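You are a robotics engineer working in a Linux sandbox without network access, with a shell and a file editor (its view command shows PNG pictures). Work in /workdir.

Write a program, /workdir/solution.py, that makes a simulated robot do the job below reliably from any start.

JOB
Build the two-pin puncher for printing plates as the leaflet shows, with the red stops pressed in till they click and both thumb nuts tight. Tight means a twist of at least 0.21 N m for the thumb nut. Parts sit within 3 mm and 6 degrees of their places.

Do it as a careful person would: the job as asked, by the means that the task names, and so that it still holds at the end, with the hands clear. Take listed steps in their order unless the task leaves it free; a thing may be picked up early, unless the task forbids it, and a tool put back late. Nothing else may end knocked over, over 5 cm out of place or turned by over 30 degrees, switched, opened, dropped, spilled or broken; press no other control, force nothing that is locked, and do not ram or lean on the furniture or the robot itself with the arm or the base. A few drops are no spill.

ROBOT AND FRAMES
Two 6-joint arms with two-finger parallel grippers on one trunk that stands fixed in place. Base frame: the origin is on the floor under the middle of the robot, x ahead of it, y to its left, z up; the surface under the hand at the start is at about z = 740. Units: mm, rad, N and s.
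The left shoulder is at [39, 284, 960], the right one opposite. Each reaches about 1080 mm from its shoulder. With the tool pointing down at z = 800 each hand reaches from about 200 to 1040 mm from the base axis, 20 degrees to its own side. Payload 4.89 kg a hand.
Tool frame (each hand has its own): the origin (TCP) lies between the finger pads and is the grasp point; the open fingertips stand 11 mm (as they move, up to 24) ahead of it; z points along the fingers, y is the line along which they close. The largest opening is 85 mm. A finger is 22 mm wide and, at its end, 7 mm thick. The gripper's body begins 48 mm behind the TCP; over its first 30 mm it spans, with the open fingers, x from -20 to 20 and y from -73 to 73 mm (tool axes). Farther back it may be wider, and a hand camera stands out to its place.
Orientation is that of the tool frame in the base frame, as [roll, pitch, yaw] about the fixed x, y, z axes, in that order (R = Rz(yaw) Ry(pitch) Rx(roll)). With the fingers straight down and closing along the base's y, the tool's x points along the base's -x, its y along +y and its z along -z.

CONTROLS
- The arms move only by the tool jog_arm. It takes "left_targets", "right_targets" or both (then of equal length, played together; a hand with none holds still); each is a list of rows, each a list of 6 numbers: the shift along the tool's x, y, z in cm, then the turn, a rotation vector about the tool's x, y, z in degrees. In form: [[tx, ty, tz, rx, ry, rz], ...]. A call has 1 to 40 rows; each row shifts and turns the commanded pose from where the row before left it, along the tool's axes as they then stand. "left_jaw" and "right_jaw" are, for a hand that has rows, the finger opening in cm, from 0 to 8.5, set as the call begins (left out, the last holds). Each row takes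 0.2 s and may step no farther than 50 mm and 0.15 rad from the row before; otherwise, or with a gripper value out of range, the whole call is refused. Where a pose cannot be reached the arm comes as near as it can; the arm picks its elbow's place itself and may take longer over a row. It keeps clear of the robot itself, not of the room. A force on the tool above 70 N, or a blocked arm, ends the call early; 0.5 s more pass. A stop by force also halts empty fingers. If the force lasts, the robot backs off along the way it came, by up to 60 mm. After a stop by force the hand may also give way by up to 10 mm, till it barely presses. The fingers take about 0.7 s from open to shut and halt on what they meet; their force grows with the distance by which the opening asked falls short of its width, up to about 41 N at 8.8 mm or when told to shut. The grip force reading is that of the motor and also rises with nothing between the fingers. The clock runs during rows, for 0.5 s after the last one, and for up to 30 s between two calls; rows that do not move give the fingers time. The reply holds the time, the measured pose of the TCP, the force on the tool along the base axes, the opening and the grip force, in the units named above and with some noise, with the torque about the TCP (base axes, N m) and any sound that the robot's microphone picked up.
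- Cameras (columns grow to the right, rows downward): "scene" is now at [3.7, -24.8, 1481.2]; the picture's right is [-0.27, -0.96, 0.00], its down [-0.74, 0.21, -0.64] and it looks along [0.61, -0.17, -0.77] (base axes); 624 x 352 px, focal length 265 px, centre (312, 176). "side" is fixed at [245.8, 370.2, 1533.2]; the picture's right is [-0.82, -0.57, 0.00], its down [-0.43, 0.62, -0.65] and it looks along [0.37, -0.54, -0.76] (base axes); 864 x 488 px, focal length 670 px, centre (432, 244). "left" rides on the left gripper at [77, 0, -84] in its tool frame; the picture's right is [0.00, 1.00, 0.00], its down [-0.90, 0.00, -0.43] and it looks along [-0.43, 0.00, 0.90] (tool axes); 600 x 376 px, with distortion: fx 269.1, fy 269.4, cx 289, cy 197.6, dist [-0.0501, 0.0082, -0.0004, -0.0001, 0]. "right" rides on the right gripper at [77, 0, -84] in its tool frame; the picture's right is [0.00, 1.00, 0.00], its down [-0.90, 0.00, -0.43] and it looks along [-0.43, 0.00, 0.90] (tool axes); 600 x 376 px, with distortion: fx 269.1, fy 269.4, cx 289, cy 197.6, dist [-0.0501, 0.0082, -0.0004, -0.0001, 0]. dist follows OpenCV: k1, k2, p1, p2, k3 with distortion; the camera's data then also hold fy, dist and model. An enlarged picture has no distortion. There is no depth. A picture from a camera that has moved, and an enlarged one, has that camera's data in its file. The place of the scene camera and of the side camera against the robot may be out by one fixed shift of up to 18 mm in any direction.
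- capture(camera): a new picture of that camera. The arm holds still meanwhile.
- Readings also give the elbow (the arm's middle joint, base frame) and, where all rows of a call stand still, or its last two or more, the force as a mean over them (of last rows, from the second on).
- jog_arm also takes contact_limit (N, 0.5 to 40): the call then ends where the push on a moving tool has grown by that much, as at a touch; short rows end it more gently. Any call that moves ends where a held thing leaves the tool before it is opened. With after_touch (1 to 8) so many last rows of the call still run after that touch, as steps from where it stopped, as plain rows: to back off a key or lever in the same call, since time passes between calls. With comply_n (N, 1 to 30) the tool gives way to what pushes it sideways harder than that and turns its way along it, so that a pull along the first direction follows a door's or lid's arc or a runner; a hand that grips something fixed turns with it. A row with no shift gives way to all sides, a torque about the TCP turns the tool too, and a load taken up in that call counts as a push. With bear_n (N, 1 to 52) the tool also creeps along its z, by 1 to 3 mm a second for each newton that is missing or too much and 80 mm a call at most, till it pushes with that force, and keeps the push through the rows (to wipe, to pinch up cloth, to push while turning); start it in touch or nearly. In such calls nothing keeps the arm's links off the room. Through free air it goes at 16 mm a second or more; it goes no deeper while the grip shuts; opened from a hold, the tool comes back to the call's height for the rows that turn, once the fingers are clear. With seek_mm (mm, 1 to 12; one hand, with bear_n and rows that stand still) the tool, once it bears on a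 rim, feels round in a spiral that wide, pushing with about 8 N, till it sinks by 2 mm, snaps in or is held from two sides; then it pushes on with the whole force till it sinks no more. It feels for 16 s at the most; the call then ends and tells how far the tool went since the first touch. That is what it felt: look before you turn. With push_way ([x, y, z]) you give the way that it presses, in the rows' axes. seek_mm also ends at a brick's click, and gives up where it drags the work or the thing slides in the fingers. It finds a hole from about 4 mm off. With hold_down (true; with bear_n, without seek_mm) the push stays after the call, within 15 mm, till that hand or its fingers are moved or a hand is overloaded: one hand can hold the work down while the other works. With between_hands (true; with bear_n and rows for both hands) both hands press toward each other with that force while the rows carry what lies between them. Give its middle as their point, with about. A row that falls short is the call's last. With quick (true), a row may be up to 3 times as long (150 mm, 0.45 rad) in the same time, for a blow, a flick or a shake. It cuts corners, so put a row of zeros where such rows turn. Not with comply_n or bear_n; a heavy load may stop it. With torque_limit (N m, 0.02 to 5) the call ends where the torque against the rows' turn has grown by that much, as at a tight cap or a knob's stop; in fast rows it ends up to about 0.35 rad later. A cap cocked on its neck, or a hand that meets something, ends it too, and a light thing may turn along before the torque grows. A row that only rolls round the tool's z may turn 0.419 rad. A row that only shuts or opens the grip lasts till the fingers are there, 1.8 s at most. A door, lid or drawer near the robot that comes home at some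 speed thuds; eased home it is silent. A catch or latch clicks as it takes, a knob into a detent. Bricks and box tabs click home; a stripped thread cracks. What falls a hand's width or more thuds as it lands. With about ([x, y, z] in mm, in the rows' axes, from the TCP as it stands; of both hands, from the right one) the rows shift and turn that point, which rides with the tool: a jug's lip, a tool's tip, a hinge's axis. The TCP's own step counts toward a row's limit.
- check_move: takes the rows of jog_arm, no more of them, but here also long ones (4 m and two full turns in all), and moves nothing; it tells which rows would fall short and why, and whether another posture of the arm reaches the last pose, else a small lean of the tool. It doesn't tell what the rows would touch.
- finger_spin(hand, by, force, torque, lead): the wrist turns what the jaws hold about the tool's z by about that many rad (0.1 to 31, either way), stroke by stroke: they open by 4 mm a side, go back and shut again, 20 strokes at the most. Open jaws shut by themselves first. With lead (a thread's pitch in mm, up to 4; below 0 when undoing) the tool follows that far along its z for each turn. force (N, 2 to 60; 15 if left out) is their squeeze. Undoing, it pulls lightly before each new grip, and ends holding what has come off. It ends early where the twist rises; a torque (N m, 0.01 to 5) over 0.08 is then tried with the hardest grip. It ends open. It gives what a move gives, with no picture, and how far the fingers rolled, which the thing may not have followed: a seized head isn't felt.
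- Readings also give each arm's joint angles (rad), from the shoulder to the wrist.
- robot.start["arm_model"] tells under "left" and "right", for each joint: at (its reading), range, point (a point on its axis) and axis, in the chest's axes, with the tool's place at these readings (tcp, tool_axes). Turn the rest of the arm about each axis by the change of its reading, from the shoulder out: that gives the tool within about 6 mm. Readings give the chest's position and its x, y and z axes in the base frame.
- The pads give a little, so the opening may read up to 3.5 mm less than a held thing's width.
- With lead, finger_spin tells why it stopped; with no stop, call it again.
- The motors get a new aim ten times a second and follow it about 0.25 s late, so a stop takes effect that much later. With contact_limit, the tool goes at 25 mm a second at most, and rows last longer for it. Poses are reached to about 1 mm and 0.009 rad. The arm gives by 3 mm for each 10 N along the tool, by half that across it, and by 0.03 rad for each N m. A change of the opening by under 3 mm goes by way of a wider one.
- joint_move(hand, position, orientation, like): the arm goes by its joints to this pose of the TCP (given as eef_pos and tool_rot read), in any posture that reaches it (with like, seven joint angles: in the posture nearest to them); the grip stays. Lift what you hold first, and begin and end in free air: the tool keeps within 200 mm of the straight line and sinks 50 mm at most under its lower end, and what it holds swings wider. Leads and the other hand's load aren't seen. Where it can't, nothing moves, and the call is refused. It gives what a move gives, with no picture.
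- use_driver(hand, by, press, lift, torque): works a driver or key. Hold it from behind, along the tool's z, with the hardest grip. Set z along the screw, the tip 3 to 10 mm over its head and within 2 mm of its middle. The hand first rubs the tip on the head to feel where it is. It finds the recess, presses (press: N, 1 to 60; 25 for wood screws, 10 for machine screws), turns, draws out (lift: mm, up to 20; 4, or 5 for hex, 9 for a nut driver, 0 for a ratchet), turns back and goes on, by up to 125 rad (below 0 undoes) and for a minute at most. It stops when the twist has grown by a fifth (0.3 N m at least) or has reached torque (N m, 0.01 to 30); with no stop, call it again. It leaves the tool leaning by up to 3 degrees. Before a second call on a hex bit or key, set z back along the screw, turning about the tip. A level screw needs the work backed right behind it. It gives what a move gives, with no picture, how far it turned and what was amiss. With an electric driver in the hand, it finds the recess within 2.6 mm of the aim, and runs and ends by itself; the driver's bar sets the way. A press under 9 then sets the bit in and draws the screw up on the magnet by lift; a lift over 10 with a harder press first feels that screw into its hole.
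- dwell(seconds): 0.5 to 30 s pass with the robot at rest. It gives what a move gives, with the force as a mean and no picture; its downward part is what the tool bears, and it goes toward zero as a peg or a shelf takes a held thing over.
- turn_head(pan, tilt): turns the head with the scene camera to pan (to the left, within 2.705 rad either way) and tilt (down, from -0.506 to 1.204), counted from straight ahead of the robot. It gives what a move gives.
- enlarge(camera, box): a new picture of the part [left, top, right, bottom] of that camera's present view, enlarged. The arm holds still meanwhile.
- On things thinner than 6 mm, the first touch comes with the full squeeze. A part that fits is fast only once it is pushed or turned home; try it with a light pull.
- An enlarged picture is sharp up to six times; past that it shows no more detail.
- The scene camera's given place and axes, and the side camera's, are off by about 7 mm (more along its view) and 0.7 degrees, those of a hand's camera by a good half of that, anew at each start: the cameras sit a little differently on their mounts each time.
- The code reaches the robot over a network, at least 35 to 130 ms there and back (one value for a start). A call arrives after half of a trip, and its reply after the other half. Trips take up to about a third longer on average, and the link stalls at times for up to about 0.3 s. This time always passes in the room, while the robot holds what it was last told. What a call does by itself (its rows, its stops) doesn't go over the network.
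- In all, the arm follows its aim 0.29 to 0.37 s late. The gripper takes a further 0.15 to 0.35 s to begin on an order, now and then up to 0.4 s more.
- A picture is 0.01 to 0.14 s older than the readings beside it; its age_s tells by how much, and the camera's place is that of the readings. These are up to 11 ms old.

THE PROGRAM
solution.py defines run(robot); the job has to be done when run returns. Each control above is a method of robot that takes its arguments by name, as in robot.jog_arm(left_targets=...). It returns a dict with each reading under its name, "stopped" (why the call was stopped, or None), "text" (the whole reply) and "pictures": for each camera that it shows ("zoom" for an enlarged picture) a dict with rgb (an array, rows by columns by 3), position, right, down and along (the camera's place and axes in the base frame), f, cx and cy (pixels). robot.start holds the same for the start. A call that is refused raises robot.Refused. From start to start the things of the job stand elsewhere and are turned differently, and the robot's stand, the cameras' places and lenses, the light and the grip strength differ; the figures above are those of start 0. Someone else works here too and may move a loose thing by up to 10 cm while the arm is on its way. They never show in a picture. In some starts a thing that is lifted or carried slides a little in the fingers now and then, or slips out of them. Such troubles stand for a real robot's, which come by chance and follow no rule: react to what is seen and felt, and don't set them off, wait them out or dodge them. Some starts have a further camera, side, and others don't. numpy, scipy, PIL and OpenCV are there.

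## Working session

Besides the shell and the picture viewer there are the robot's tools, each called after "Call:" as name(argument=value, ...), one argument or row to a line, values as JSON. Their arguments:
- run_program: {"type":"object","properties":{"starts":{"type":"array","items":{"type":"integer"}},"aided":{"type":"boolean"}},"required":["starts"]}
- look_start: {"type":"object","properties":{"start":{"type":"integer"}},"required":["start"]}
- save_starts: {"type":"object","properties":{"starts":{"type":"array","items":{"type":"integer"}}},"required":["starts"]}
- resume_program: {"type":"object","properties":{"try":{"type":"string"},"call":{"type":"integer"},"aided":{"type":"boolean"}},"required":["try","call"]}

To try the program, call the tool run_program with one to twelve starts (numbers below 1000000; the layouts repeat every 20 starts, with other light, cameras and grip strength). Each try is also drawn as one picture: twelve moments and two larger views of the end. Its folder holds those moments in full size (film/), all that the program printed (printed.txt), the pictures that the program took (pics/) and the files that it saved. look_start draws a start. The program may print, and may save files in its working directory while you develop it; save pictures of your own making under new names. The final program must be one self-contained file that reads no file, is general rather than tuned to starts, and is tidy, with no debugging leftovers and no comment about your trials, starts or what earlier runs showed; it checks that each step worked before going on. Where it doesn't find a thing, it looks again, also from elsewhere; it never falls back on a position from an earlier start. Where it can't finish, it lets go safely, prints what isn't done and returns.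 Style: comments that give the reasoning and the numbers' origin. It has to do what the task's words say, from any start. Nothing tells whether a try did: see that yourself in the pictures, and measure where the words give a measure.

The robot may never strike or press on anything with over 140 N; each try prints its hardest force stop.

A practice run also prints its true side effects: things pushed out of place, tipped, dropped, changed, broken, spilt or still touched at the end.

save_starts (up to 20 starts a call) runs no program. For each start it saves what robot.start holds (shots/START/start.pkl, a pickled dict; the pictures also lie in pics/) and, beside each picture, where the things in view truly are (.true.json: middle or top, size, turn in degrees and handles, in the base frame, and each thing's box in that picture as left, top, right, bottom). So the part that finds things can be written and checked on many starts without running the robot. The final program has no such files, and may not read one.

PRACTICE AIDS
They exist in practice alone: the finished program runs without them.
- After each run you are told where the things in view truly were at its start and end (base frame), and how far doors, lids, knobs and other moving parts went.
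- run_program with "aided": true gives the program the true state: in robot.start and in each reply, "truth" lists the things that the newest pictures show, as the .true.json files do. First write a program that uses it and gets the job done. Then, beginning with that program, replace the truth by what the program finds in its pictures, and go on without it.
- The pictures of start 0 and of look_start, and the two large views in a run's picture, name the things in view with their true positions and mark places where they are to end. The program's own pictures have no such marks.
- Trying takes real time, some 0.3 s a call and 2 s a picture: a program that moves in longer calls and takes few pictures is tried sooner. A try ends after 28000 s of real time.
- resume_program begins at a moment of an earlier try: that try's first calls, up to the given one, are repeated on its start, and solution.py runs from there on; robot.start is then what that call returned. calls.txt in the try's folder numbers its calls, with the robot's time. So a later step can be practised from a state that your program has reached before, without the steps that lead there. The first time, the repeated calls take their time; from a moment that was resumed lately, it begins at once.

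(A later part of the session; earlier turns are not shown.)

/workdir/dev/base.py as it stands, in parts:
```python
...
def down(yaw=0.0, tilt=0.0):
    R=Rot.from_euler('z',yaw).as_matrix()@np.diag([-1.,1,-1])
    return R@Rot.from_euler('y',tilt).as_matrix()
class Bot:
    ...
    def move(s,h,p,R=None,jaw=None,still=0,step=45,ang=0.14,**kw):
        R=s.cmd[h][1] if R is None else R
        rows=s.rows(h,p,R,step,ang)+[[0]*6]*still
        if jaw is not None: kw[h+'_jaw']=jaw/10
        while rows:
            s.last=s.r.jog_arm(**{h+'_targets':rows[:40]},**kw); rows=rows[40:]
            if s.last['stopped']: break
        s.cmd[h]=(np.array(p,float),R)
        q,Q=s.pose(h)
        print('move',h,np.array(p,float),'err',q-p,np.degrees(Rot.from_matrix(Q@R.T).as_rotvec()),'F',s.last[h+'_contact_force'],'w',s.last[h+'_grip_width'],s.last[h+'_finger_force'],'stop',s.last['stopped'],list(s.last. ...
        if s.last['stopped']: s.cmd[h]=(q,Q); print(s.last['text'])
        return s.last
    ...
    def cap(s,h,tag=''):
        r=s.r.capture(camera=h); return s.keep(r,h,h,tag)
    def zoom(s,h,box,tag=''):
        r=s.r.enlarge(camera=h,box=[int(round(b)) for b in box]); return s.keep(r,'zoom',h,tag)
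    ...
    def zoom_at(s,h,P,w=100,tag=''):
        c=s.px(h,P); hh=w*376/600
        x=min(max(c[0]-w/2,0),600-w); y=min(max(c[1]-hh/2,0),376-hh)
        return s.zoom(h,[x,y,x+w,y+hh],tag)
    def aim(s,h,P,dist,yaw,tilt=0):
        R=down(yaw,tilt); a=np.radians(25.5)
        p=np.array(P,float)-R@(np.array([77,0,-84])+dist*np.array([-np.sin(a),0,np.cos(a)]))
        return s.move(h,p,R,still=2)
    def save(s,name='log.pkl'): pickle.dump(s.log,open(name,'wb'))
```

Call:
run_program(
  starts=[0],
)

```text
start 0: the program ran to its end; ended at 6 s after 13 calls; force stops 0; side effects: none; picture: runs/003_start0/film.png
truly, at the start (base frame, mm): punch base middle [532.0, -128.0, 770.0], turned 15.0 degrees; guide plate middle [767.0, -148.0, 746.0], turned -98.0 degrees; punch die middle [731.0, 43.0, 750.0], turned -180.0 degrees; spacer middle [659.0, 28.0, 747.0], turned -75.0 degrees; die spring middle [726.0, -311.0, 752.0], turned -140.0 degrees; punch pin middle [615.0, 44.0, 766.0], turned -152.0 degrees; punch die middle [628.0, 161.0, 750.0], turned -68.0 degrees; spacer middle [716.0, -2.0, 747.0], turned -149.0 degrees; die spring middle [619.0, -289.0, 752.0], turned -77.0 degrees; punch pin middle [660.0, -20.0, 766.0], turned 144.0 degrees; press bar middle [667.0, -424.0, 760.0], turned -154.0 degrees; back stop middle [794.0, 159.0, 780.0], turned 89.0 degrees; thumb nut middle [641.0, -245.0, 747.0], turned -177.0 degrees; back stop middle [794.0, 119.0, 780.0], turned 89.0 degrees; thumb nut middle [856.0, -395.0, 747.0], turned 153.0 degrees; red roller middle [680.0, 310.0, 767.0], turned 0.0 degrees
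truly, at the end (base frame, mm): punch base middle [532.0, -128.0, 770.0], turned 15.0 degrees; guide plate middle [767.0, -148.0, 746.0], turned -98.0 degrees; punch die middle [731.0, 43.0, 750.0], turned -180.0 degrees; spacer middle [659.0, 28.0, 747.0], turned -75.0 degrees; die spring middle [726.0, -311.0, 752.0], turned -140.0 degrees; punch pin middle [615.0, 44.0, 766.0], turned -152.0 degrees; punch die middle [628.0, 161.0, 750.0], turned -68.0 degrees; spacer middle [716.0, -2.0, 747.0], turned -149.0 degrees; die spring middle [619.0, -289.0, 752.0], turned -77.0 degrees; punch pin middle [660.0, -20.0, 766.0], turned 144.0 degrees; press bar middle [667.0, -424.0, 760.0], turned -154.0 degrees; back stop middle [794.0, 159.0, 780.0], turned 89.0 degrees; thumb nut middle [641.0, -245.0, 747.0], turned -177.0 degrees; back stop middle [794.0, 119.0, 780.0], turned 89.0 degrees; thumb nut middle [856.0, -395.0, 747.0], turned 153.0 degrees; brown box lid flap middle [470.0, -599.0, 741.0], turned to 0.0 degrees (shut 90.0, open 0.0)
truly, parts that move: brown box lid flap turns from 90 (shut) to 0 (open) degrees: 0 at the start, 0 to 0 on the way, 0 at the end
/workdir/runs/003_start0 True
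move right [ 510. -450. 1050.] err [ 1.3 -0.4  0.2] [ 0.23 -0.11 -0.06] F [0.7, -0.6, -0.3] w 85.3 0.1 stop None []
move left [ 600.  -50. 1080.] err [0.6 1.6 0.1] [0.15 0.   0.03] F [0.3, -1.1, 0.1] w 85.2 0.0 stop None []
move left [ 660. -110. 1050.] err [-0.2  0.4  0. ] [0.18 0.11 0.02] F [0.0, -0.3, 0.5] w 85.2 0.1 stop None []
t: 5.6
left_eef_pos: [659.8, -109.6, 1050.0]
left_tool_rot: [3.138, 0.548, 3.14]
left_contact_force: [0.0, -0.3, 0.5]
left_mean force: [0.78, -0.07, 0.8]
left_moment: [0.01, -0.02, 0.0]
left_grip_width: 85.2
left_finger_force: 0.1
left_joint angles: [0.653, 0.572, 0.0, 1.269, 2.292, 1.895, 0.576]
left_elbow: [235.4, 274.6, 1317.9]
right_eef_pos: [511.3, -450.3, 1050.1]
right_tool_rot: [3.141, 0.0, 3.142]
right_contact_force: [-0.2, 0.5, 0.0]
right_mean force: [-0.17, 0.13, 0.25]
right_moment: [0.0, -0.01, -0.02]
right_grip_width: 85.3
right_finger_force: 0.2
right_joint angles: [-0.368, -0.117, 0.0, 1.918, 1.803, 1.571, -0.368]
right_elbow: [17.5, -396.6, 1380.5]
left joints allow a turn about the tool's z of: [3.491, -2.443]
chest position: [-0.1, -0.0, 960.0]
chest axes: [[1.0, 0.0, 0.0], [0.0, 1.0, 0.0], [0.0, 0.0, 1.0]]
head pan, tilt: [-0.269, 0.883]
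0.9859528541564941
```

```bash
cd /workdir; ls runs/003_start0/pics runs/003_start0; cat > dev/mont.py <<'EOF'
import sys, cv2, numpy as np
# usage: mont.py out cols scale files...
out,cols,sc=sys.argv[1],int(sys.argv[2]),float(sys.argv[3])
ims=[cv2.imread(f) for f in sys.argv[4:]]
h,w=ims[0].shape[:2]; w=int(w*sc);h=int(h*sc)
ims=[cv2.resize(i,(w,h),interpolation=cv2.INTER_AREA if sc<1 else cv2.INTER_CUBIC) for i in ims]
while len(ims)%cols: ims.append(np.zeros_like(ims[0]))
cv2.imwrite(out,np.vstack([np.hstack(ims[i:i+cols]) for i in range(0,len(ims),cols)]))
EOF
python3 -c "
import cv2,glob
f=sorted(glob.glob('runs/003_start0/pics/*left.png'))[-1]
cv2.imwrite('pics/a.png',cv2.rotate(cv2.imread(f),cv2.ROTATE_180))"
```

```text
runs/003_start0:
calls.txt
film
film.png
log.pkl
pics
printed.txt
solution.py

runs/003_start0/pics:
000_left.json
000_left.png
000_right.json
000_right.png
000_scene.json
000_scene.png
000_side.json
000_side.png
005_left.json
005_left.png
006_zoom.json
006_zoom.png
007_zoom.json
007_zoom.png
008_zoom.json
008_zoom.png
009_zoom.json
009_zoom.png
010_zoom.json
010_zoom.png
011_zoom.json
011_zoom.png
012_zoom.json
012_zoom.png
013_zoom.json
013_zoom.png
014_zoom.json
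014_zoom.png
```

View /workdir/pics/a.png

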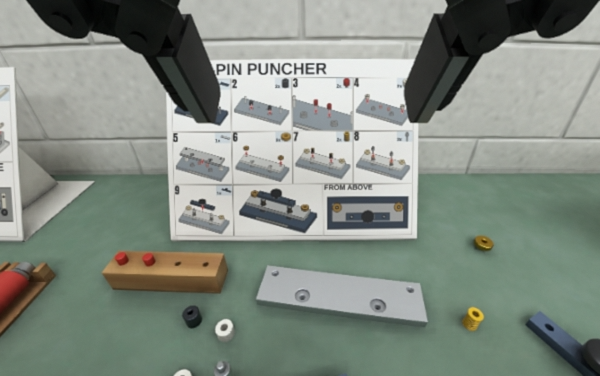

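```bash
cd /workdir; cat > dev/e1.py <<'EOF'
def run(robot):
    b=Bot(robot)
    b.move('right',[510,-550,1050])
    b.move('left',[600,-50,1080],down(0))
    b.move('left',[660,-110,1030],down(0,-0.55),still=2)
    b.cap('left','leaf')
    for y in (260,205,150):
        for x in (350,290,230,170):
            b.zoom('left',[x-5,y-2,x+95,y+61],'leaf')
    T={}
    for t in robot.start['truth']: T.setdefault(t['name'],[]).append(t)
    b.move('left',[600,-50,1000],down(0))
    for name,i,dist,w in [('punch die',1,230,100),('spacer',0,230,100),('punch pin',0,230,100),('back stop',0,230,100),('thumb nut',0,230,100),('die spring',1,230,100),('guide plate',0,260,260),('punch base',0,280,300)]:
        P=T[name][i]['centre']
        for tilt in (0.3,-0.5):
            b.aim('left',P,dist+(20 if tilt<0 else 0),0,tilt); b.zoom_at('left',P,w,name)
    b.move('left',[600,100,1000],down(0)); b.move('left',[500,400,1050],down(0))
    P=T['press bar'][0]['centre']
    for tilt in (0.3,-0.5):
        b.aim('right',P,260,0,tilt); b.zoom_at('right',P,200,'bar')
    b.save()
EOF
cat dev/base.py dev/e1.py > solution.py
```

```text
(no output)
```

Call:
run_program(
  starts=[0],
  aided=true,
)

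```text
start 0: the program ran to its end; ended at 57 s after 55 calls; force stops 0; side effects: none; picture: runs/004_start0/film.png
truly, at the start (base frame, mm): punch base middle [532.0, -128.0, 770.0], turned 15.0 degrees; guide plate middle [767.0, -148.0, 746.0], turned -98.0 degrees; punch die middle [731.0, 43.0, 750.0], turned -180.0 degrees; spacer middle [659.0, 28.0, 747.0], turned -75.0 degrees; die spring middle [726.0, -311.0, 752.0], turned -140.0 degrees; punch pin middle [615.0, 44.0, 766.0], turned -152.0 degrees; punch die middle [628.0, 161.0, 750.0], turned -68.0 degrees; spacer middle [716.0, -2.0, 747.0], turned -149.0 degrees; die spring middle [619.0, -289.0, 752.0], turned -77.0 degrees; punch pin middle [660.0, -20.0, 766.0], turned 144.0 degrees; press bar middle [667.0, -424.0, 760.0], turned -154.0 degrees; back stop middle [794.0, 159.0, 780.0], turned 89.0 degrees; thumb nut middle [641.0, -245.0, 747.0], turned -177.0 degrees; back stop middle [794.0, 119.0, 780.0], turned 89.0 degrees; thumb nut middle [856.0, -395.0, 747.0], turned 153.0 degrees; red roller middle [680.0, 310.0, 767.0], turned 0.0 degrees
truly, at the end (base frame, mm): punch base middle [532.0, -128.0, 770.0], turned 15.0 degrees; guide plate middle [767.0, -148.0, 746.0], turned -98.0 degrees; punch die middle [731.0, 43.0, 750.0], turned -180.0 degrees; spacer middle [659.0, 28.0, 747.0], turned -75.0 degrees; die spring middle [726.0, -311.0, 752.0], turned -140.0 degrees; punch pin middle [615.0, 44.0, 766.0], turned -152.0 degrees; punch die middle [628.0, 161.0, 750.0], turned -68.0 degrees; spacer middle [716.0, -2.0, 747.0], turned -149.0 degrees; die spring middle [619.0, -289.0, 752.0], turned -77.0 degrees; punch pin middle [660.0, -20.0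, 766.0], turned 144.0 degrees; press bar middle [667.0, -424.0, 760.0], turned -154.0 degrees; back stop middle [794.0, 159.0, 780.0], turned 89.0 degrees; thumb nut middle [641.0, -245.0, 747.0], turned -177.0 degrees; back stop middle [794.0, 119.0, 780.0], turned 89.0 degrees; thumb nut middle [856.0, -395.0, 747.0], turned 153.0 degrees; knurled knob middle [603.0, 505.0, 849.0], turned -90.0 degrees
truly, parts that move: brown box lid flap turns from 90 (shut) to 0 (open) degrees: 0 at the start, 0 to 0 on the way, 0 at the end
 F [0.3, 0.4, -0.2] w 85.2 0.1 stop None []
move left [643.49 161.   874.58] err [ 1.71  0.1  -0.38] [-0.09  0.11 -0.24] F [0.1, -0.2, -0.2] w 85.2 0.1 stop None []
move left [533.21 161.   859.62] err [ 0.39 -0.1  -0.42] [-0.02  0.06 -0.22] F [0.2, 0.3, 0.2] w 85.2 0.0 stop None []
move left [674.49  28.   871.58] err [ 0.61 -1.1   0.42] [-0.09  0.   -0.06] F [0.8, 0.2, -0.7] w 85.2 0.2 stop None []
move left [564.21  28.   856.62] err [-1.11 -0.2   0.18] [-0.08  0.06 -0.13] F [0.5, 0.5, 0.7] w 85.2 0.1 stop None []
move left [630.49  44.   890.58] err [0.21 0.1  0.82] [-0.02 -0.06 -0.31] F [-0.5, -0.3, -0.6] w 85.2 0.1 stop None []
move left [520.21  44.   875.62] err [-0.11  0.1  -0.12] [-0.08 -0.06 -0.25] F [0.9, 0.3, -0.2] w 85.2 0.0 stop None []
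move left [809.49 159.   904.58] err [ 0.61 -0.3   0.02] [-0.2  -0.06 -0.03] F [0.4, 0.1, -0.8] w 85.2 0.0 stop None []
move left [699.21 159.   889.62] err [ 0.89 -0.7  -0.02] [ 0.08  0.17 -0.16] F [0.4, -0.5, 0.5] w 85.2 0.1 stop None []
move left [ 656.49 -245.    871.58] err [ 1.81 34.6   1.42] [-0.37 -4.01  0.07] F [-0.1, 0.8, 0.7] w 85.2 0.0 stop None []
move left [ 546.21 -245.    856.62] err [ 4.09 33.5  -5.62] [-0.26 -4.07  0.21] F [0.8, -1.1, -1.0] w 85.2 0.0 stop None []
move left [ 634.49 -289.    876.58] err [-3.69 36.8  -1.98] [-0.2  -7.16  0.07] F [-0.4, 0.2, -1.0] w 85.2 0.1 stop None []
move left [ 524.21 -289.    861.62] err [ -1.81  37.6  -15.02] [-0.27 -6.88 -0.08] F [0.4, -0.1, -0.1] w 85.2 0.0 stop None []
move left [ 778.15 -148.    900.27] err [-24.35  27.9    9.63] [ -0.71 -10.2    0.12] F [-0.7, -0.1, -0.5] w 85.2 0.1 stop None []
move left [ 647.9  -148.    873.19] err [-18.6   28.6  -12.39] [ -0.21 -10.14  -0.06] F [0.2, 0.6, 0.1] w 85.2 0.1 stop None []
move left [ 540.26 -128.    944.06] err [-29.36  28.3  -32.76] [ -0.31 -10.08   0.09] F [0.5, 0.3, 0.0] w 85.2 0.1 stop None []
move left [ 396.69 -128.    908.91] err [-21.19  27.8  -57.01] [ -0.42 -10.26   0.07] F [0.5, 0.1, 0.1] w 85.2 0.1 stop None []
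move left [ 600.  100. 1000.] err [-39.9  29.5 -23.7] [ -0.9  -10.26  -0.17] F [0.7, 0.6, 0.1] w 85.2 0.0 stop None []
move left [ 500.  400. 1050.] err [-48.1  27.7 -46.4] [ -0.58 -10.31   0.26] F [0.3, 1.0, 1.2] w 85.2 0.1 stop None []
move right [ 678.15 -424.    914.27] err [ 1.25  0.   -0.47] [-0.09 -0.06 -0.06] F [-0.1, 0.6, 0.1] w 85.3 0.2 stop None []
move right [ 564.11 -424.    875.48] err [-0.61  0.1  -0.18] [ 0.18 -0.06  0.01] F [0.3, 0.8, 0.8] w 85.3 0.1 stop None []
```

```bash
cd /workdir; cat > dev/v1.py <<'EOF'
import pickle, cv2, numpy as np
L=pickle.load(open('runs/004_start0/log.pkl','rb'))
im=[cv2.rotate(l['pic']['rgb'][...,::-1].copy(),cv2.ROTATE_180) for l in L]
print([ (i,l['tag'],l['pic']['rgb'].shape) for i,l in enumerate(L)])
def m(ids,cols,name):
    g=[im[i] for i in ids]
    while len(g)%cols: g.append(np.zeros_like(g[0]))
    cv2.imwrite(name,np.vstack([np.hstack(g[i:i+cols]) for i in range(0,len(g),cols)]))
m([0,1,2,3,4,5],2,'pics/a.png'); m([6,7,8,9,10,11],2,'pics/b.png'); m(range(13,21),2,'pics/c.png'); m(range(21,31),2,'pics/d.png')
EOF
python3 dev/v1.py
```

```text
[(0, 'leaf', (376, 600, 3)), (1, 'leaf', (377, 600, 3)), (2, 'leaf', (377, 600, 3)), (3, 'leaf', (377, 600, 3)), (4, 'leaf', (377, 600, 3)), (5, 'leaf', (377, 600, 3)), (6, 'leaf', (377, 600, 3)), (7, 'leaf', (377, 600, 3)), (8, 'leaf', (377, 600, 3)), (9, 'leaf', (377, 600, 3)), (10, 'leaf', (377, 600, 3)), (11, 'leaf', (377, 600, 3)), (12, 'leaf', (377, 600, 3)), (13, 'punch die', (377, 600, 3)), (14, 'punch die', (377, 600, 3)), (15, 'spacer', (377, 600, 3)), (16, 'spacer', (377, 600, 3)), (17, 'punch pin', (377, 600, 3)), (18, 'punch pin', (377, 600, 3)), (19, 'back stop', (377, 600, 3)), (20, 'back stop', (377, 600, 3)), (21, 'thumb nut', (377, 600, 3)), (22, 'thumb nut',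 (377, 600, 3)), (23, 'die spring', (377, 600, 3)), (24, 'die spring', (377, 600, 3)), (25, 'guide plate', (377, 600, 3)), (26, 'guide plate', (377, 600, 3)), (27, 'punch base', (377, 600, 3)), (28, 'punch base', (377, 600, 3)), (29, 'bar', (377, 600, 3)), (30, 'bar', (377, 600, 3))]Traceback (most recent call last):
  File "/workdir/dev/v1.py", line 9, in <module>
    m([0,1,2,3,4,5],2,'pics/a.png'); m([6,7,8,9,10,11],2,'pics/b.png'); m(range(13,21),2,'pics/c.png'); m(range(21,31),2,'pics/d.png')
    ~^^^^^^^^^^^^^^^^^^^^^^^^^^^^^^
  File "/workdir/dev/v1.py", line 8, in m
    cv2.imwrite(name,np.vstack([np.hstack(g[i:i+cols]) for i in range(0,len(g),cols)]))
                                ~~~~~~~~~^^^^^^^^^^^^^
    return _nx.concatenate(arrs, 1, dtype=dtype, casting=casting)
           ~~~~~~~~~~~~~~~^^^^^^^^^^^^^^^^^^^^^^^^^^^^^^^^^^^^^^^
ValueError: all the input array dimensions except for the concatenation axis must match exactly, but along dimension 0, the array at index 0 has size 376 and the array at index 1 has size 377
```

View /workdir/pics/a.png

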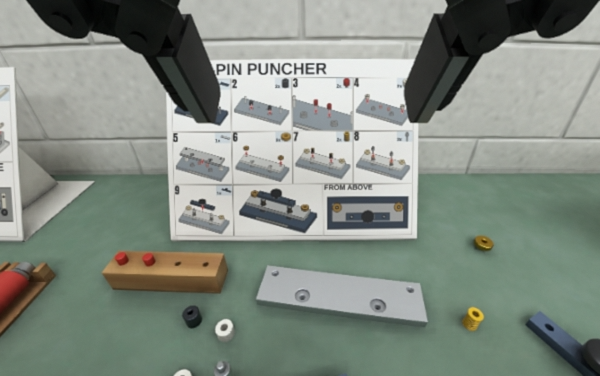

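View /workdir/pics/b.png

```text
The path /workdir/pics/b.png does not exist. Please provide a valid path.
```

View /workdir/pics/c.png

```text
The path /workdir/pics/c.png does not exist. Please provide a valid path.
```

View /workdir/pics/d.png

```text
The path /workdir/pics/d.png does not exist. Please provide a valid path.
```

```bash
cd /workdir; sed -i "s/l\['pic'\]\['rgb'\]\[...,::-1\]/l['pic']['rgb'][:376,:,::-1]/; /^print/d" dev/v1.py; python3 dev/v1.py
```

```text
(no output)
```

View /workdir/pics/a.png

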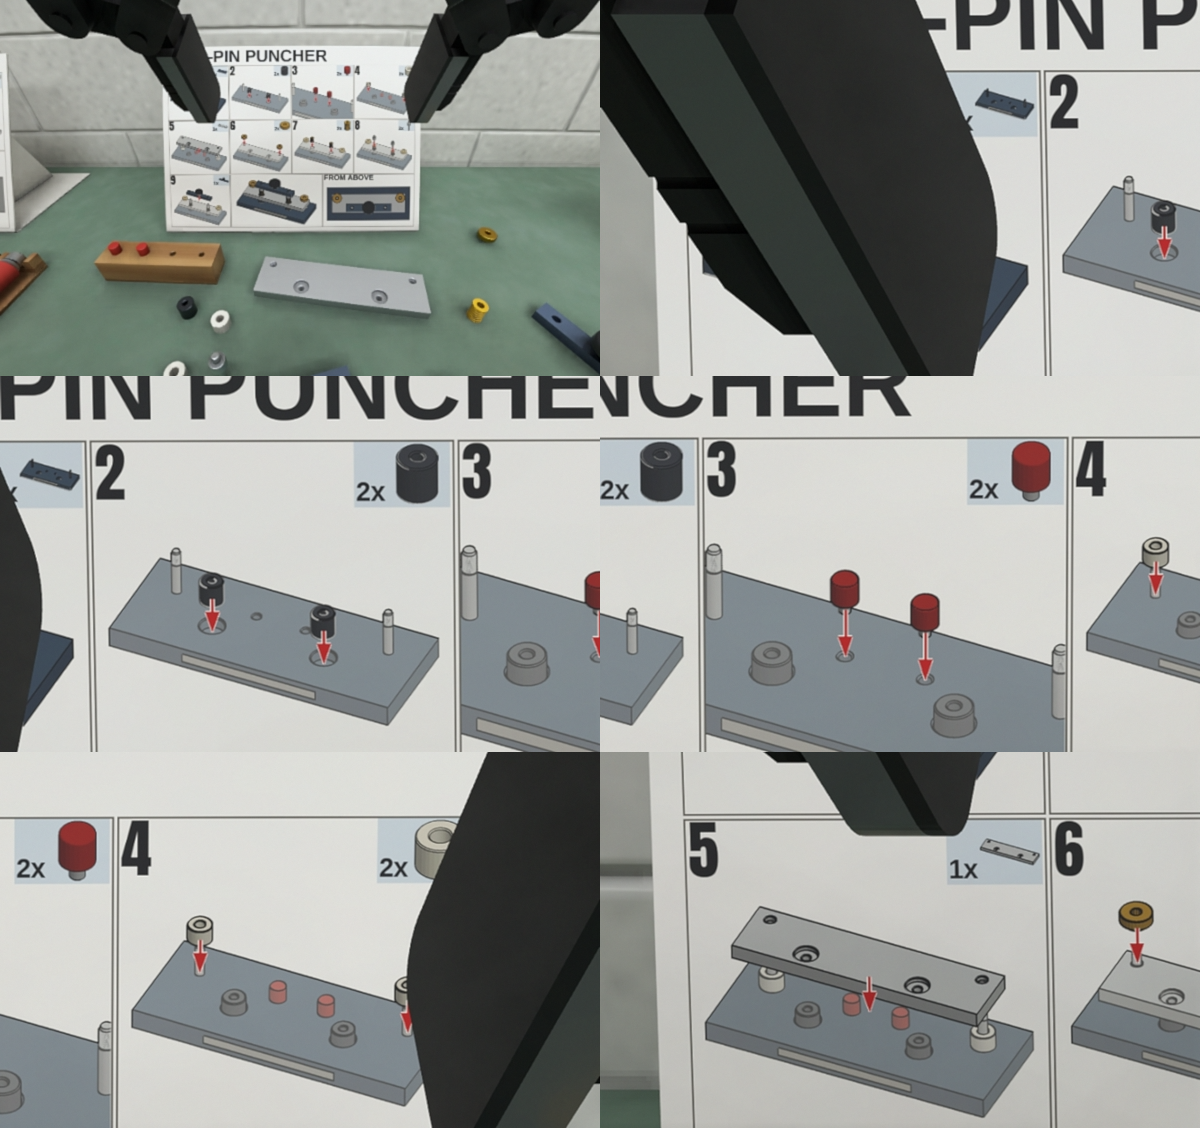

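View /workdir/pics/b.png

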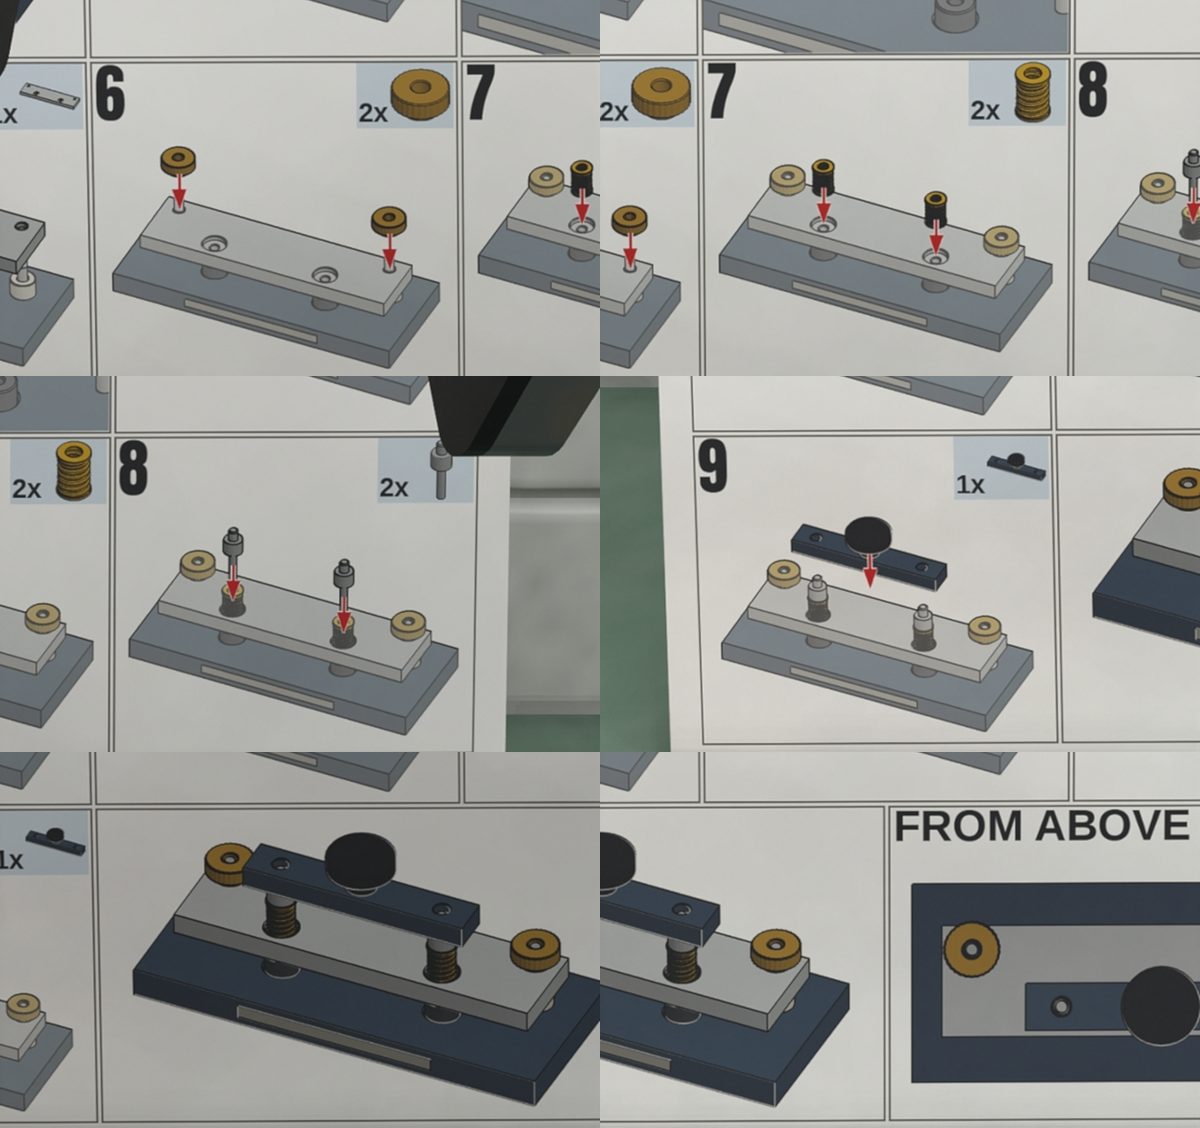

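View /workdir/pics/c.png

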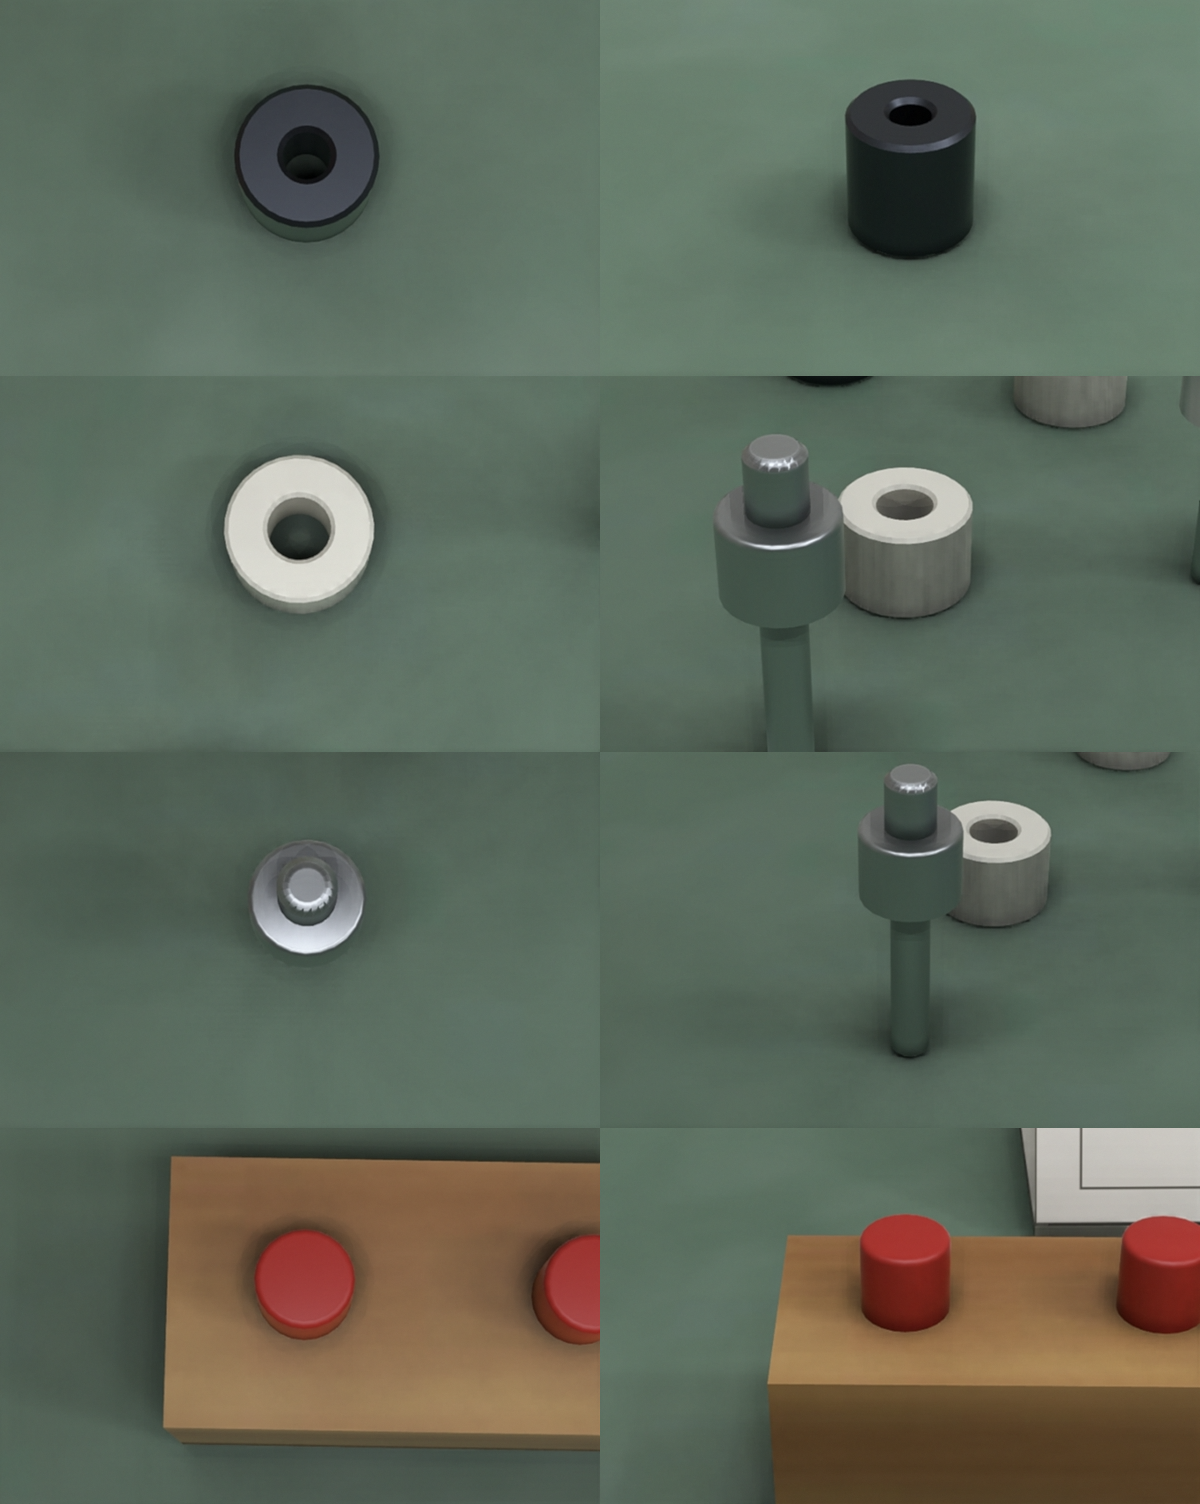

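View /workdir/pics/d.png

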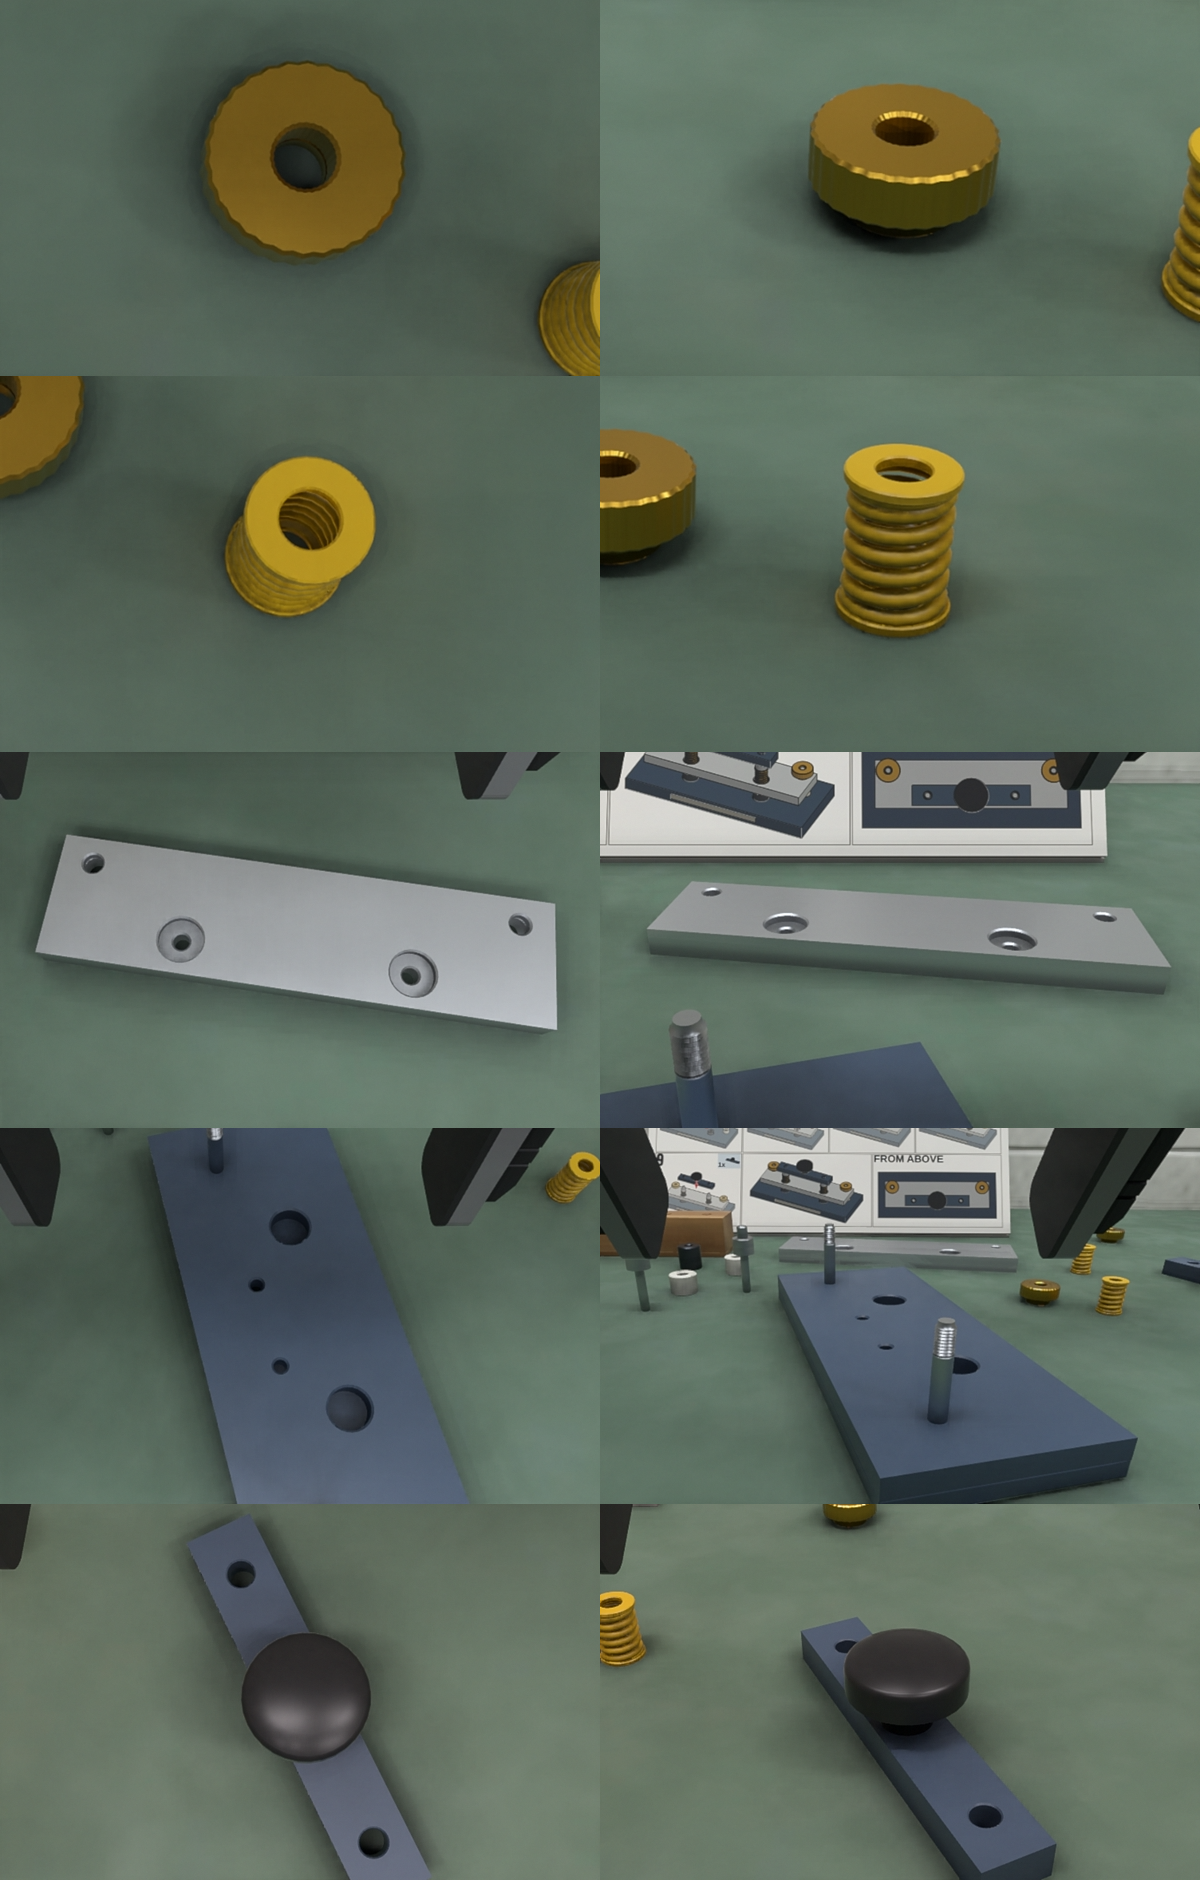

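```bash
cd /workdir
cat > dev/reach.py <<'EOF'
import json,glob,numpy as np
B={'L':np.array([60,420]),'R':np.array([60,-420])}
for s in range(20):
    th={}
    for f in glob.glob(f'shots/{s}/pics/*.true.json'):
        for t in json.load(open(f))['things']:
            if 'size' in t: th[(t['name'],tuple(t['centre']))]=t
    base=[t for t in th.values() if t['name']=='punch base'][0]
    a=np.radians(base['yaw']); u=np.array([np.cos(a),np.sin(a)]); c=np.array(base['centre'][:2])
    out=[]
    for t in th.values():
        d={'punch die':50,'back stop':20,'spacer':95,'thumb nut':95,'die spring':50,'punch pin':50,'guide plate':0,'press bar':0}.get(t['name'])
        if d is None: continue
        p=np.array(t['centre'][:2])
        r={h:(np.linalg.norm(p-B[h]),max(np.linalg.norm(c+k*d*u-B[h]) for k in(1,-1))) for h in B}
        best=min(max(v) for v in r.values())
        if best>860: out.append(f"{t['name']} L{r['L'][0]:.0f}/{r['L'][1]:.0f} R{r['R'][0]:.0f}/{r['R'][1]:.0f}")
    print(s,'base L%.0f R%.0f'%tuple(np.linalg.norm(c-B[h]) for h in B),out)
EOF
python3 dev/reach.py; grep -v "^move left" runs/004_start0/printed.txt | head; cat runs/004_start0/pics/005_zoom.json
```

```text
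0 base L723 R555 []
1 base L670 R580 []
2 base L634 R578 []
3 base L725 R677 []
4 base L936 R385 ['punch die L800/966 R939/435']
5 base L541 R756 []
6 base L735 R746 ['spacer L890/792 R1164/805']
7 base L700 R684 ['die spring L955/740 R900/706']
8 base L752 R816 ['guide plate L907/752 R916/816', 'thumb nut L919/802 R737/875']
9 base L792 R626 []
10 base L721 R607 []
11 base L757 R650 []
12 base L757 R650 []
13 base L842 R609 ['punch pin L832/870 R1082/639', 'punch die L536/870 R897/639', 'punch pin L611/870 R914/639']
14 base L902 R482 ['spacer L892/991 R968/552', 'spacer L699/991 R866/552', 'back stop L816/921 R941/496', 'back stop L825/921 R913/496']
15 base L684 R670 []
16 base L700 R449 []
17 base L812 R679 ['guide plate L999/812 R895/679', 'spacer L898/886 R1072/715', 'back stop L866/827 R989/685']
18 base L762 R530 []
19 base L600 R555 []
move right [ 510. -550. 1050.] err [ 0.9 -0.8 -0.6] [ 0.23  0.   -0.06] F [0.8, -0.7, -0.3] w 85.3 0.1 stop None []
move right [ 678.15 -424.    914.27] err [ 1.25  0.   -0.47] [-0.09 -0.06 -0.06] F [-0.1, 0.6, 0.1] w 85.3 0.2 stop None []
move right [ 564.11 -424.    875.48] err [-0.61  0.1  -0.18] [ 0.18 -0.06  0.01] F [0.3, 0.8, 0.8] w 85.3 0.1 stop None []
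cat: runs/004_start0/pics/005_zoom.json: No such file or directory
```

```bash
cd /workdir; python3 - <<'EOF'
import re
s=open('dev/base.py').read()
s=s.replace("if s.last['stopped']: s.cmd[h]=(q,Q); print(s.last['text'])","if s.last['stopped'] or np.linalg.norm(q-p)>6: s.cmd[h]=(q,Q); print(s.last['text'])")
open('dev/base.py','w').write(s)
EOF
cat > dev/e2.py <<'EOF'
def run(robot):
    b=Bot(robot)
    T={}
    for t in robot.start['truth']: T.setdefault(t['name'],[]).append(t)
    b.move('right',[400,-600,1050])
    h='left'
    P=np.array(T['punch base'][0]['centre']); P[2]=760
    t0=time.time()
    for yaw,tilt,dist in [(0,0.3,300),(-1.4,0.3,300),(-1.4,0,260),(0,0,260),(1.4,0,280),(1.4,0.3,300),(0.5,-0.2,300),(-0.5,0.44,330)]:
        b.aim(h,P,dist,yaw,tilt); b.zoom_at(h,P,300,'punch base')
    b.cap(h,'wide')
    print('t',time.time()-t0)
    for name,i,dist,w in [('punch die',1,230,100),('spacer',0,230,100),('punch pin',0,230,100),('back stop',0,230,100),('thumb nut',0,230,100),('die spring',0,230,100),('guide plate',0,260,260)]:
        P=T[name][i]['centre']
        for yaw,tilt in ((0,0.44),(0,0),(0.0,-0.5)):
            b.aim('left',P,dist+(20 if tilt<0 else 0),yaw,tilt); b.zoom_at('left',P,w,name)
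    b.move('left',[600,100,1000],down(0)); b.move('left',[400,600,1050],down(0))
    h='right'
    P=np.array(T['punch base'][0]['centre']); P[2]=760
    for yaw,tilt,dist in [(0,0.3,300),(-1.4,0.3,300),(-1.4,0,260),(0,0,260),(1.4,0,280),(1.4,0.3,300),(0.5,-0.2,300),(-0.5,0.44,330)]:
        b.aim(h,P,dist,yaw,tilt); b.zoom_at(h,P,300,'punch base')
    P=T['press bar'][0]['centre']
    for tilt in (0.44,0,-0.5):
        b.aim('right',P,260,0,tilt); b.zoom_at('right',P,200,'press bar')
    b.save()
EOF
cat dev/base.py dev/e2.py > solution.py
```

```text
(no output)
```

Call:
run_program(
  starts=[3],
  aided=true,
)

```text
start 3: the program ran to its end; ended at 102 s after 84 calls; force stops 0; side effects: none; picture: runs/005_start3/film.png
truly, at the start (base frame, mm): punch base middle [620.0, -40.0, 770.0], turned -90.0 degrees; guide plate middle [789.0, -10.0, 746.0], turned 92.0 degrees; punch die middle [669.0, 226.0, 750.0], turned 173.0 degrees; spacer middle [600.0, 203.0, 747.0], turned 41.0 degrees; die spring middle [506.0, -56.0, 752.0], turned 179.0 degrees; punch pin middle [415.0, 177.0, 766.0], turned 162.0 degrees; punch die middle [645.0, 121.0, 750.0], turned -12.0 degrees; spacer middle [682.0, 267.0, 747.0], turned 151.0 degrees; die spring middle [532.0, -182.0, 752.0], turned 96.0 degrees; punch pin middle [701.0, 6.0, 766.0], turned 136.0 degrees; press bar middle [806.0, -315.0, 760.0], turned 81.0 degrees; back stop middle [770.0, 259.0, 780.0], turned 96.0 degrees; thumb nut middle [724.0, -249.0, 747.0], turned -157.0 degrees; back stop middle [774.0, 219.0, 780.0], turned 96.0 degrees; thumb nut middle [608.0, -224.0, 747.0], turned 144.0 degrees; red roller middle [680.0, 360.0, 767.0], turned 0.0 degrees
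truly, at the end (base frame, mm): punch base middle [620.0, -40.0, 770.0], turned -90.0 degrees; guide plate middle [789.0, -10.0, 746.0], turned 92.0 degrees; punch die middle [669.0, 226.0, 750.0], turned 173.0 degrees; spacer middle [600.0, 203.0, 747.0], turned 41.0 degrees; die spring middle [506.0, -56.0, 752.0], turned 179.0 degrees; punch pin middle [415.0, 177.0, 766.0], turned 162.0 degrees; punch die middle [645.0, 121.0, 750.0], turned -12.0 degrees; spacer middle [682.0, 267.0, 747.0], turned 151.0 degrees; die spring middle [532.0, -182.0, 752.0], turned 96.0 degrees; punch pin middle [701.0, 6.0, 766.0], turned 136.0 degrees; press bar middle [806.0, -315.0, 760.0], turned 81.0 degrees; back stop middle [770.0, 259.0, 780.0], turned 96.0 degrees; thumb nut middle [724.0, -249.0, 747.0], turned -157.0 degrees; back stop middle [774.0, 219.0, 780.0], turned 96.0 degrees; thumb nut middle [608.0, -224.0, 747.0], turned 144.0 degrees; knurled knob middle [603.0, 555.0, 849.0], turned -90.0 degrees
truly, parts that move: brown box left lid wing turns from 90 (shut) to 0 (open) degrees: 0 at the start, 0 to 0 on the way, 0 at the end
]
left_elbow: [438.8, 273.4, 1082.9]
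left hand out of reach, approached as far as the arm can: row 9 (row 9: joint 3 at its end (1 is at the shoulder); short by 10.0 mm and 0.017 rad)
right_eef_pos: [400.8, -601.3, 1048.0]
right_tool_rot: [-3.142, 0.0, 3.142]
right_contact_force: [0.6, -0.2, -0.4]
right_moment: [0.0, 0.05, 0.0]
right_grip_width: 85.3
right_finger_force: 0.1
right_joint angles: [-0.845, -0.291, 0.0, 2.061, 1.768, 1.571, -0.845]
right_elbow: [-14.7, -324.3, 1366.7]
left joints allow a turn about the tool's z of: [3.316, -2.618]
chest position: [0.2, 0.3, 960.1]
chest axes: [[1.0, 0.0, -0.0002], [0.0, 1.0, -0.0001], [0.0002, 0.0001, 1.0]]
head pan, tilt: [0.038, 0.885]
move left [754.07 -10.   896.67] err [1.23 0.1  1.93] [0.09 0.23 0.21] F [-0.1, -0.8, -0.6] w 85.1 0.0 stop None []
move left [669.9  -10.   873.19] err [ 1.8  -0.1   2.61] [ 0.28  0.06 -0.05] F [-0.4, 0.1, -0.3] w 85.1 0.0 stop None []
move left [ 600.  100. 1000.] err [ 0.3 -0.2  3.6] [-0.21 -0.17  0.09] F [-0.4, 0.1, -0.5] w 85.1 0.0 stop None []
move left [ 400.  600. 1050.] err [ 0.9 -2.3  4. ] [-0.21 -0.11  0.09] F [-0.6, -0.1, 1.0] w 85.1 0.0 stop None []
move right [625.37 -40.   953.85] err [-1.77 -2.5   1.65] [-0.09 -0.11  0.05] F [-0.2, 0.1, 0.1] w 85.3 0.0 stop None []
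move right [620.91 -45.29 953.85] err [ 0.19 -1.11 -0.35] [-0.03  0.19  0.08] F [0.1, 0.0, 0.1] w 85.3 0.0 stop None []
move right [614.06  -5.58 910.67] err [-0.76  0.18  0.93] [-0.11 -0.05  0.08] F [0.3, 0.0, -0.2] w 85.3 0.1 stop None []
move right [585.07 -40.   910.67] err [-0.27 -0.7   0.63] [ 0.21 -0.17  0.09] F [0.0, -0.4, 0.4] w 85.3 0.1 stop None []
move right [612.6  -82.91 928.72] err [ 0.8  -0.19 -0.42] [-0.16  0.06 -0.02] F [-0.4, -0.1, -0.2] w 85.3 0.0 stop None []
move right [620.91 -34.71 953.85] err [ 1.79 -0.29 -1.05] [-0.01 -0.09 -0.11] F [-0.6, 0.5, 0.4] w 85.3 0.0 stop None []
move right [542.58 -82.3  932.69] err [ 0.82 -0.5  -0.49] [ 0.25  0.2  -0.07] F [-0.3, 0.4, 0.4] w 85.3 0.0 stop None []
move right [648.27 -55.45 981.2 ] err [ 0.83 -1.25 -2.  ] [ 0.22  0.01 -0.18] F [-0.8, 0.8, -0.5] w 85.3 0.0 stop None []
move right [ 838.57 -315.    911.2 ] err [-1.57  0.5  -1.1 ] [-0.19  0.   -0.06] F [-0.4, -0.5, 0.8] w 85.3 0.2 stop None []
move right [ 771.07 -315.    910.67] err [-0.17 -1.2  -0.47] [ 0.21 -0.   -0.03] F [0.1, 0.2, 0.3] w 85.3 0.1 stop None []
move right [ 703.11 -315.    875.48] err [-0.51 -0.3  -1.08] [-0.18 -0.06 -0.06] F [0.7, 0.2, 0.1] w 85.3 0.0 stop None []
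```

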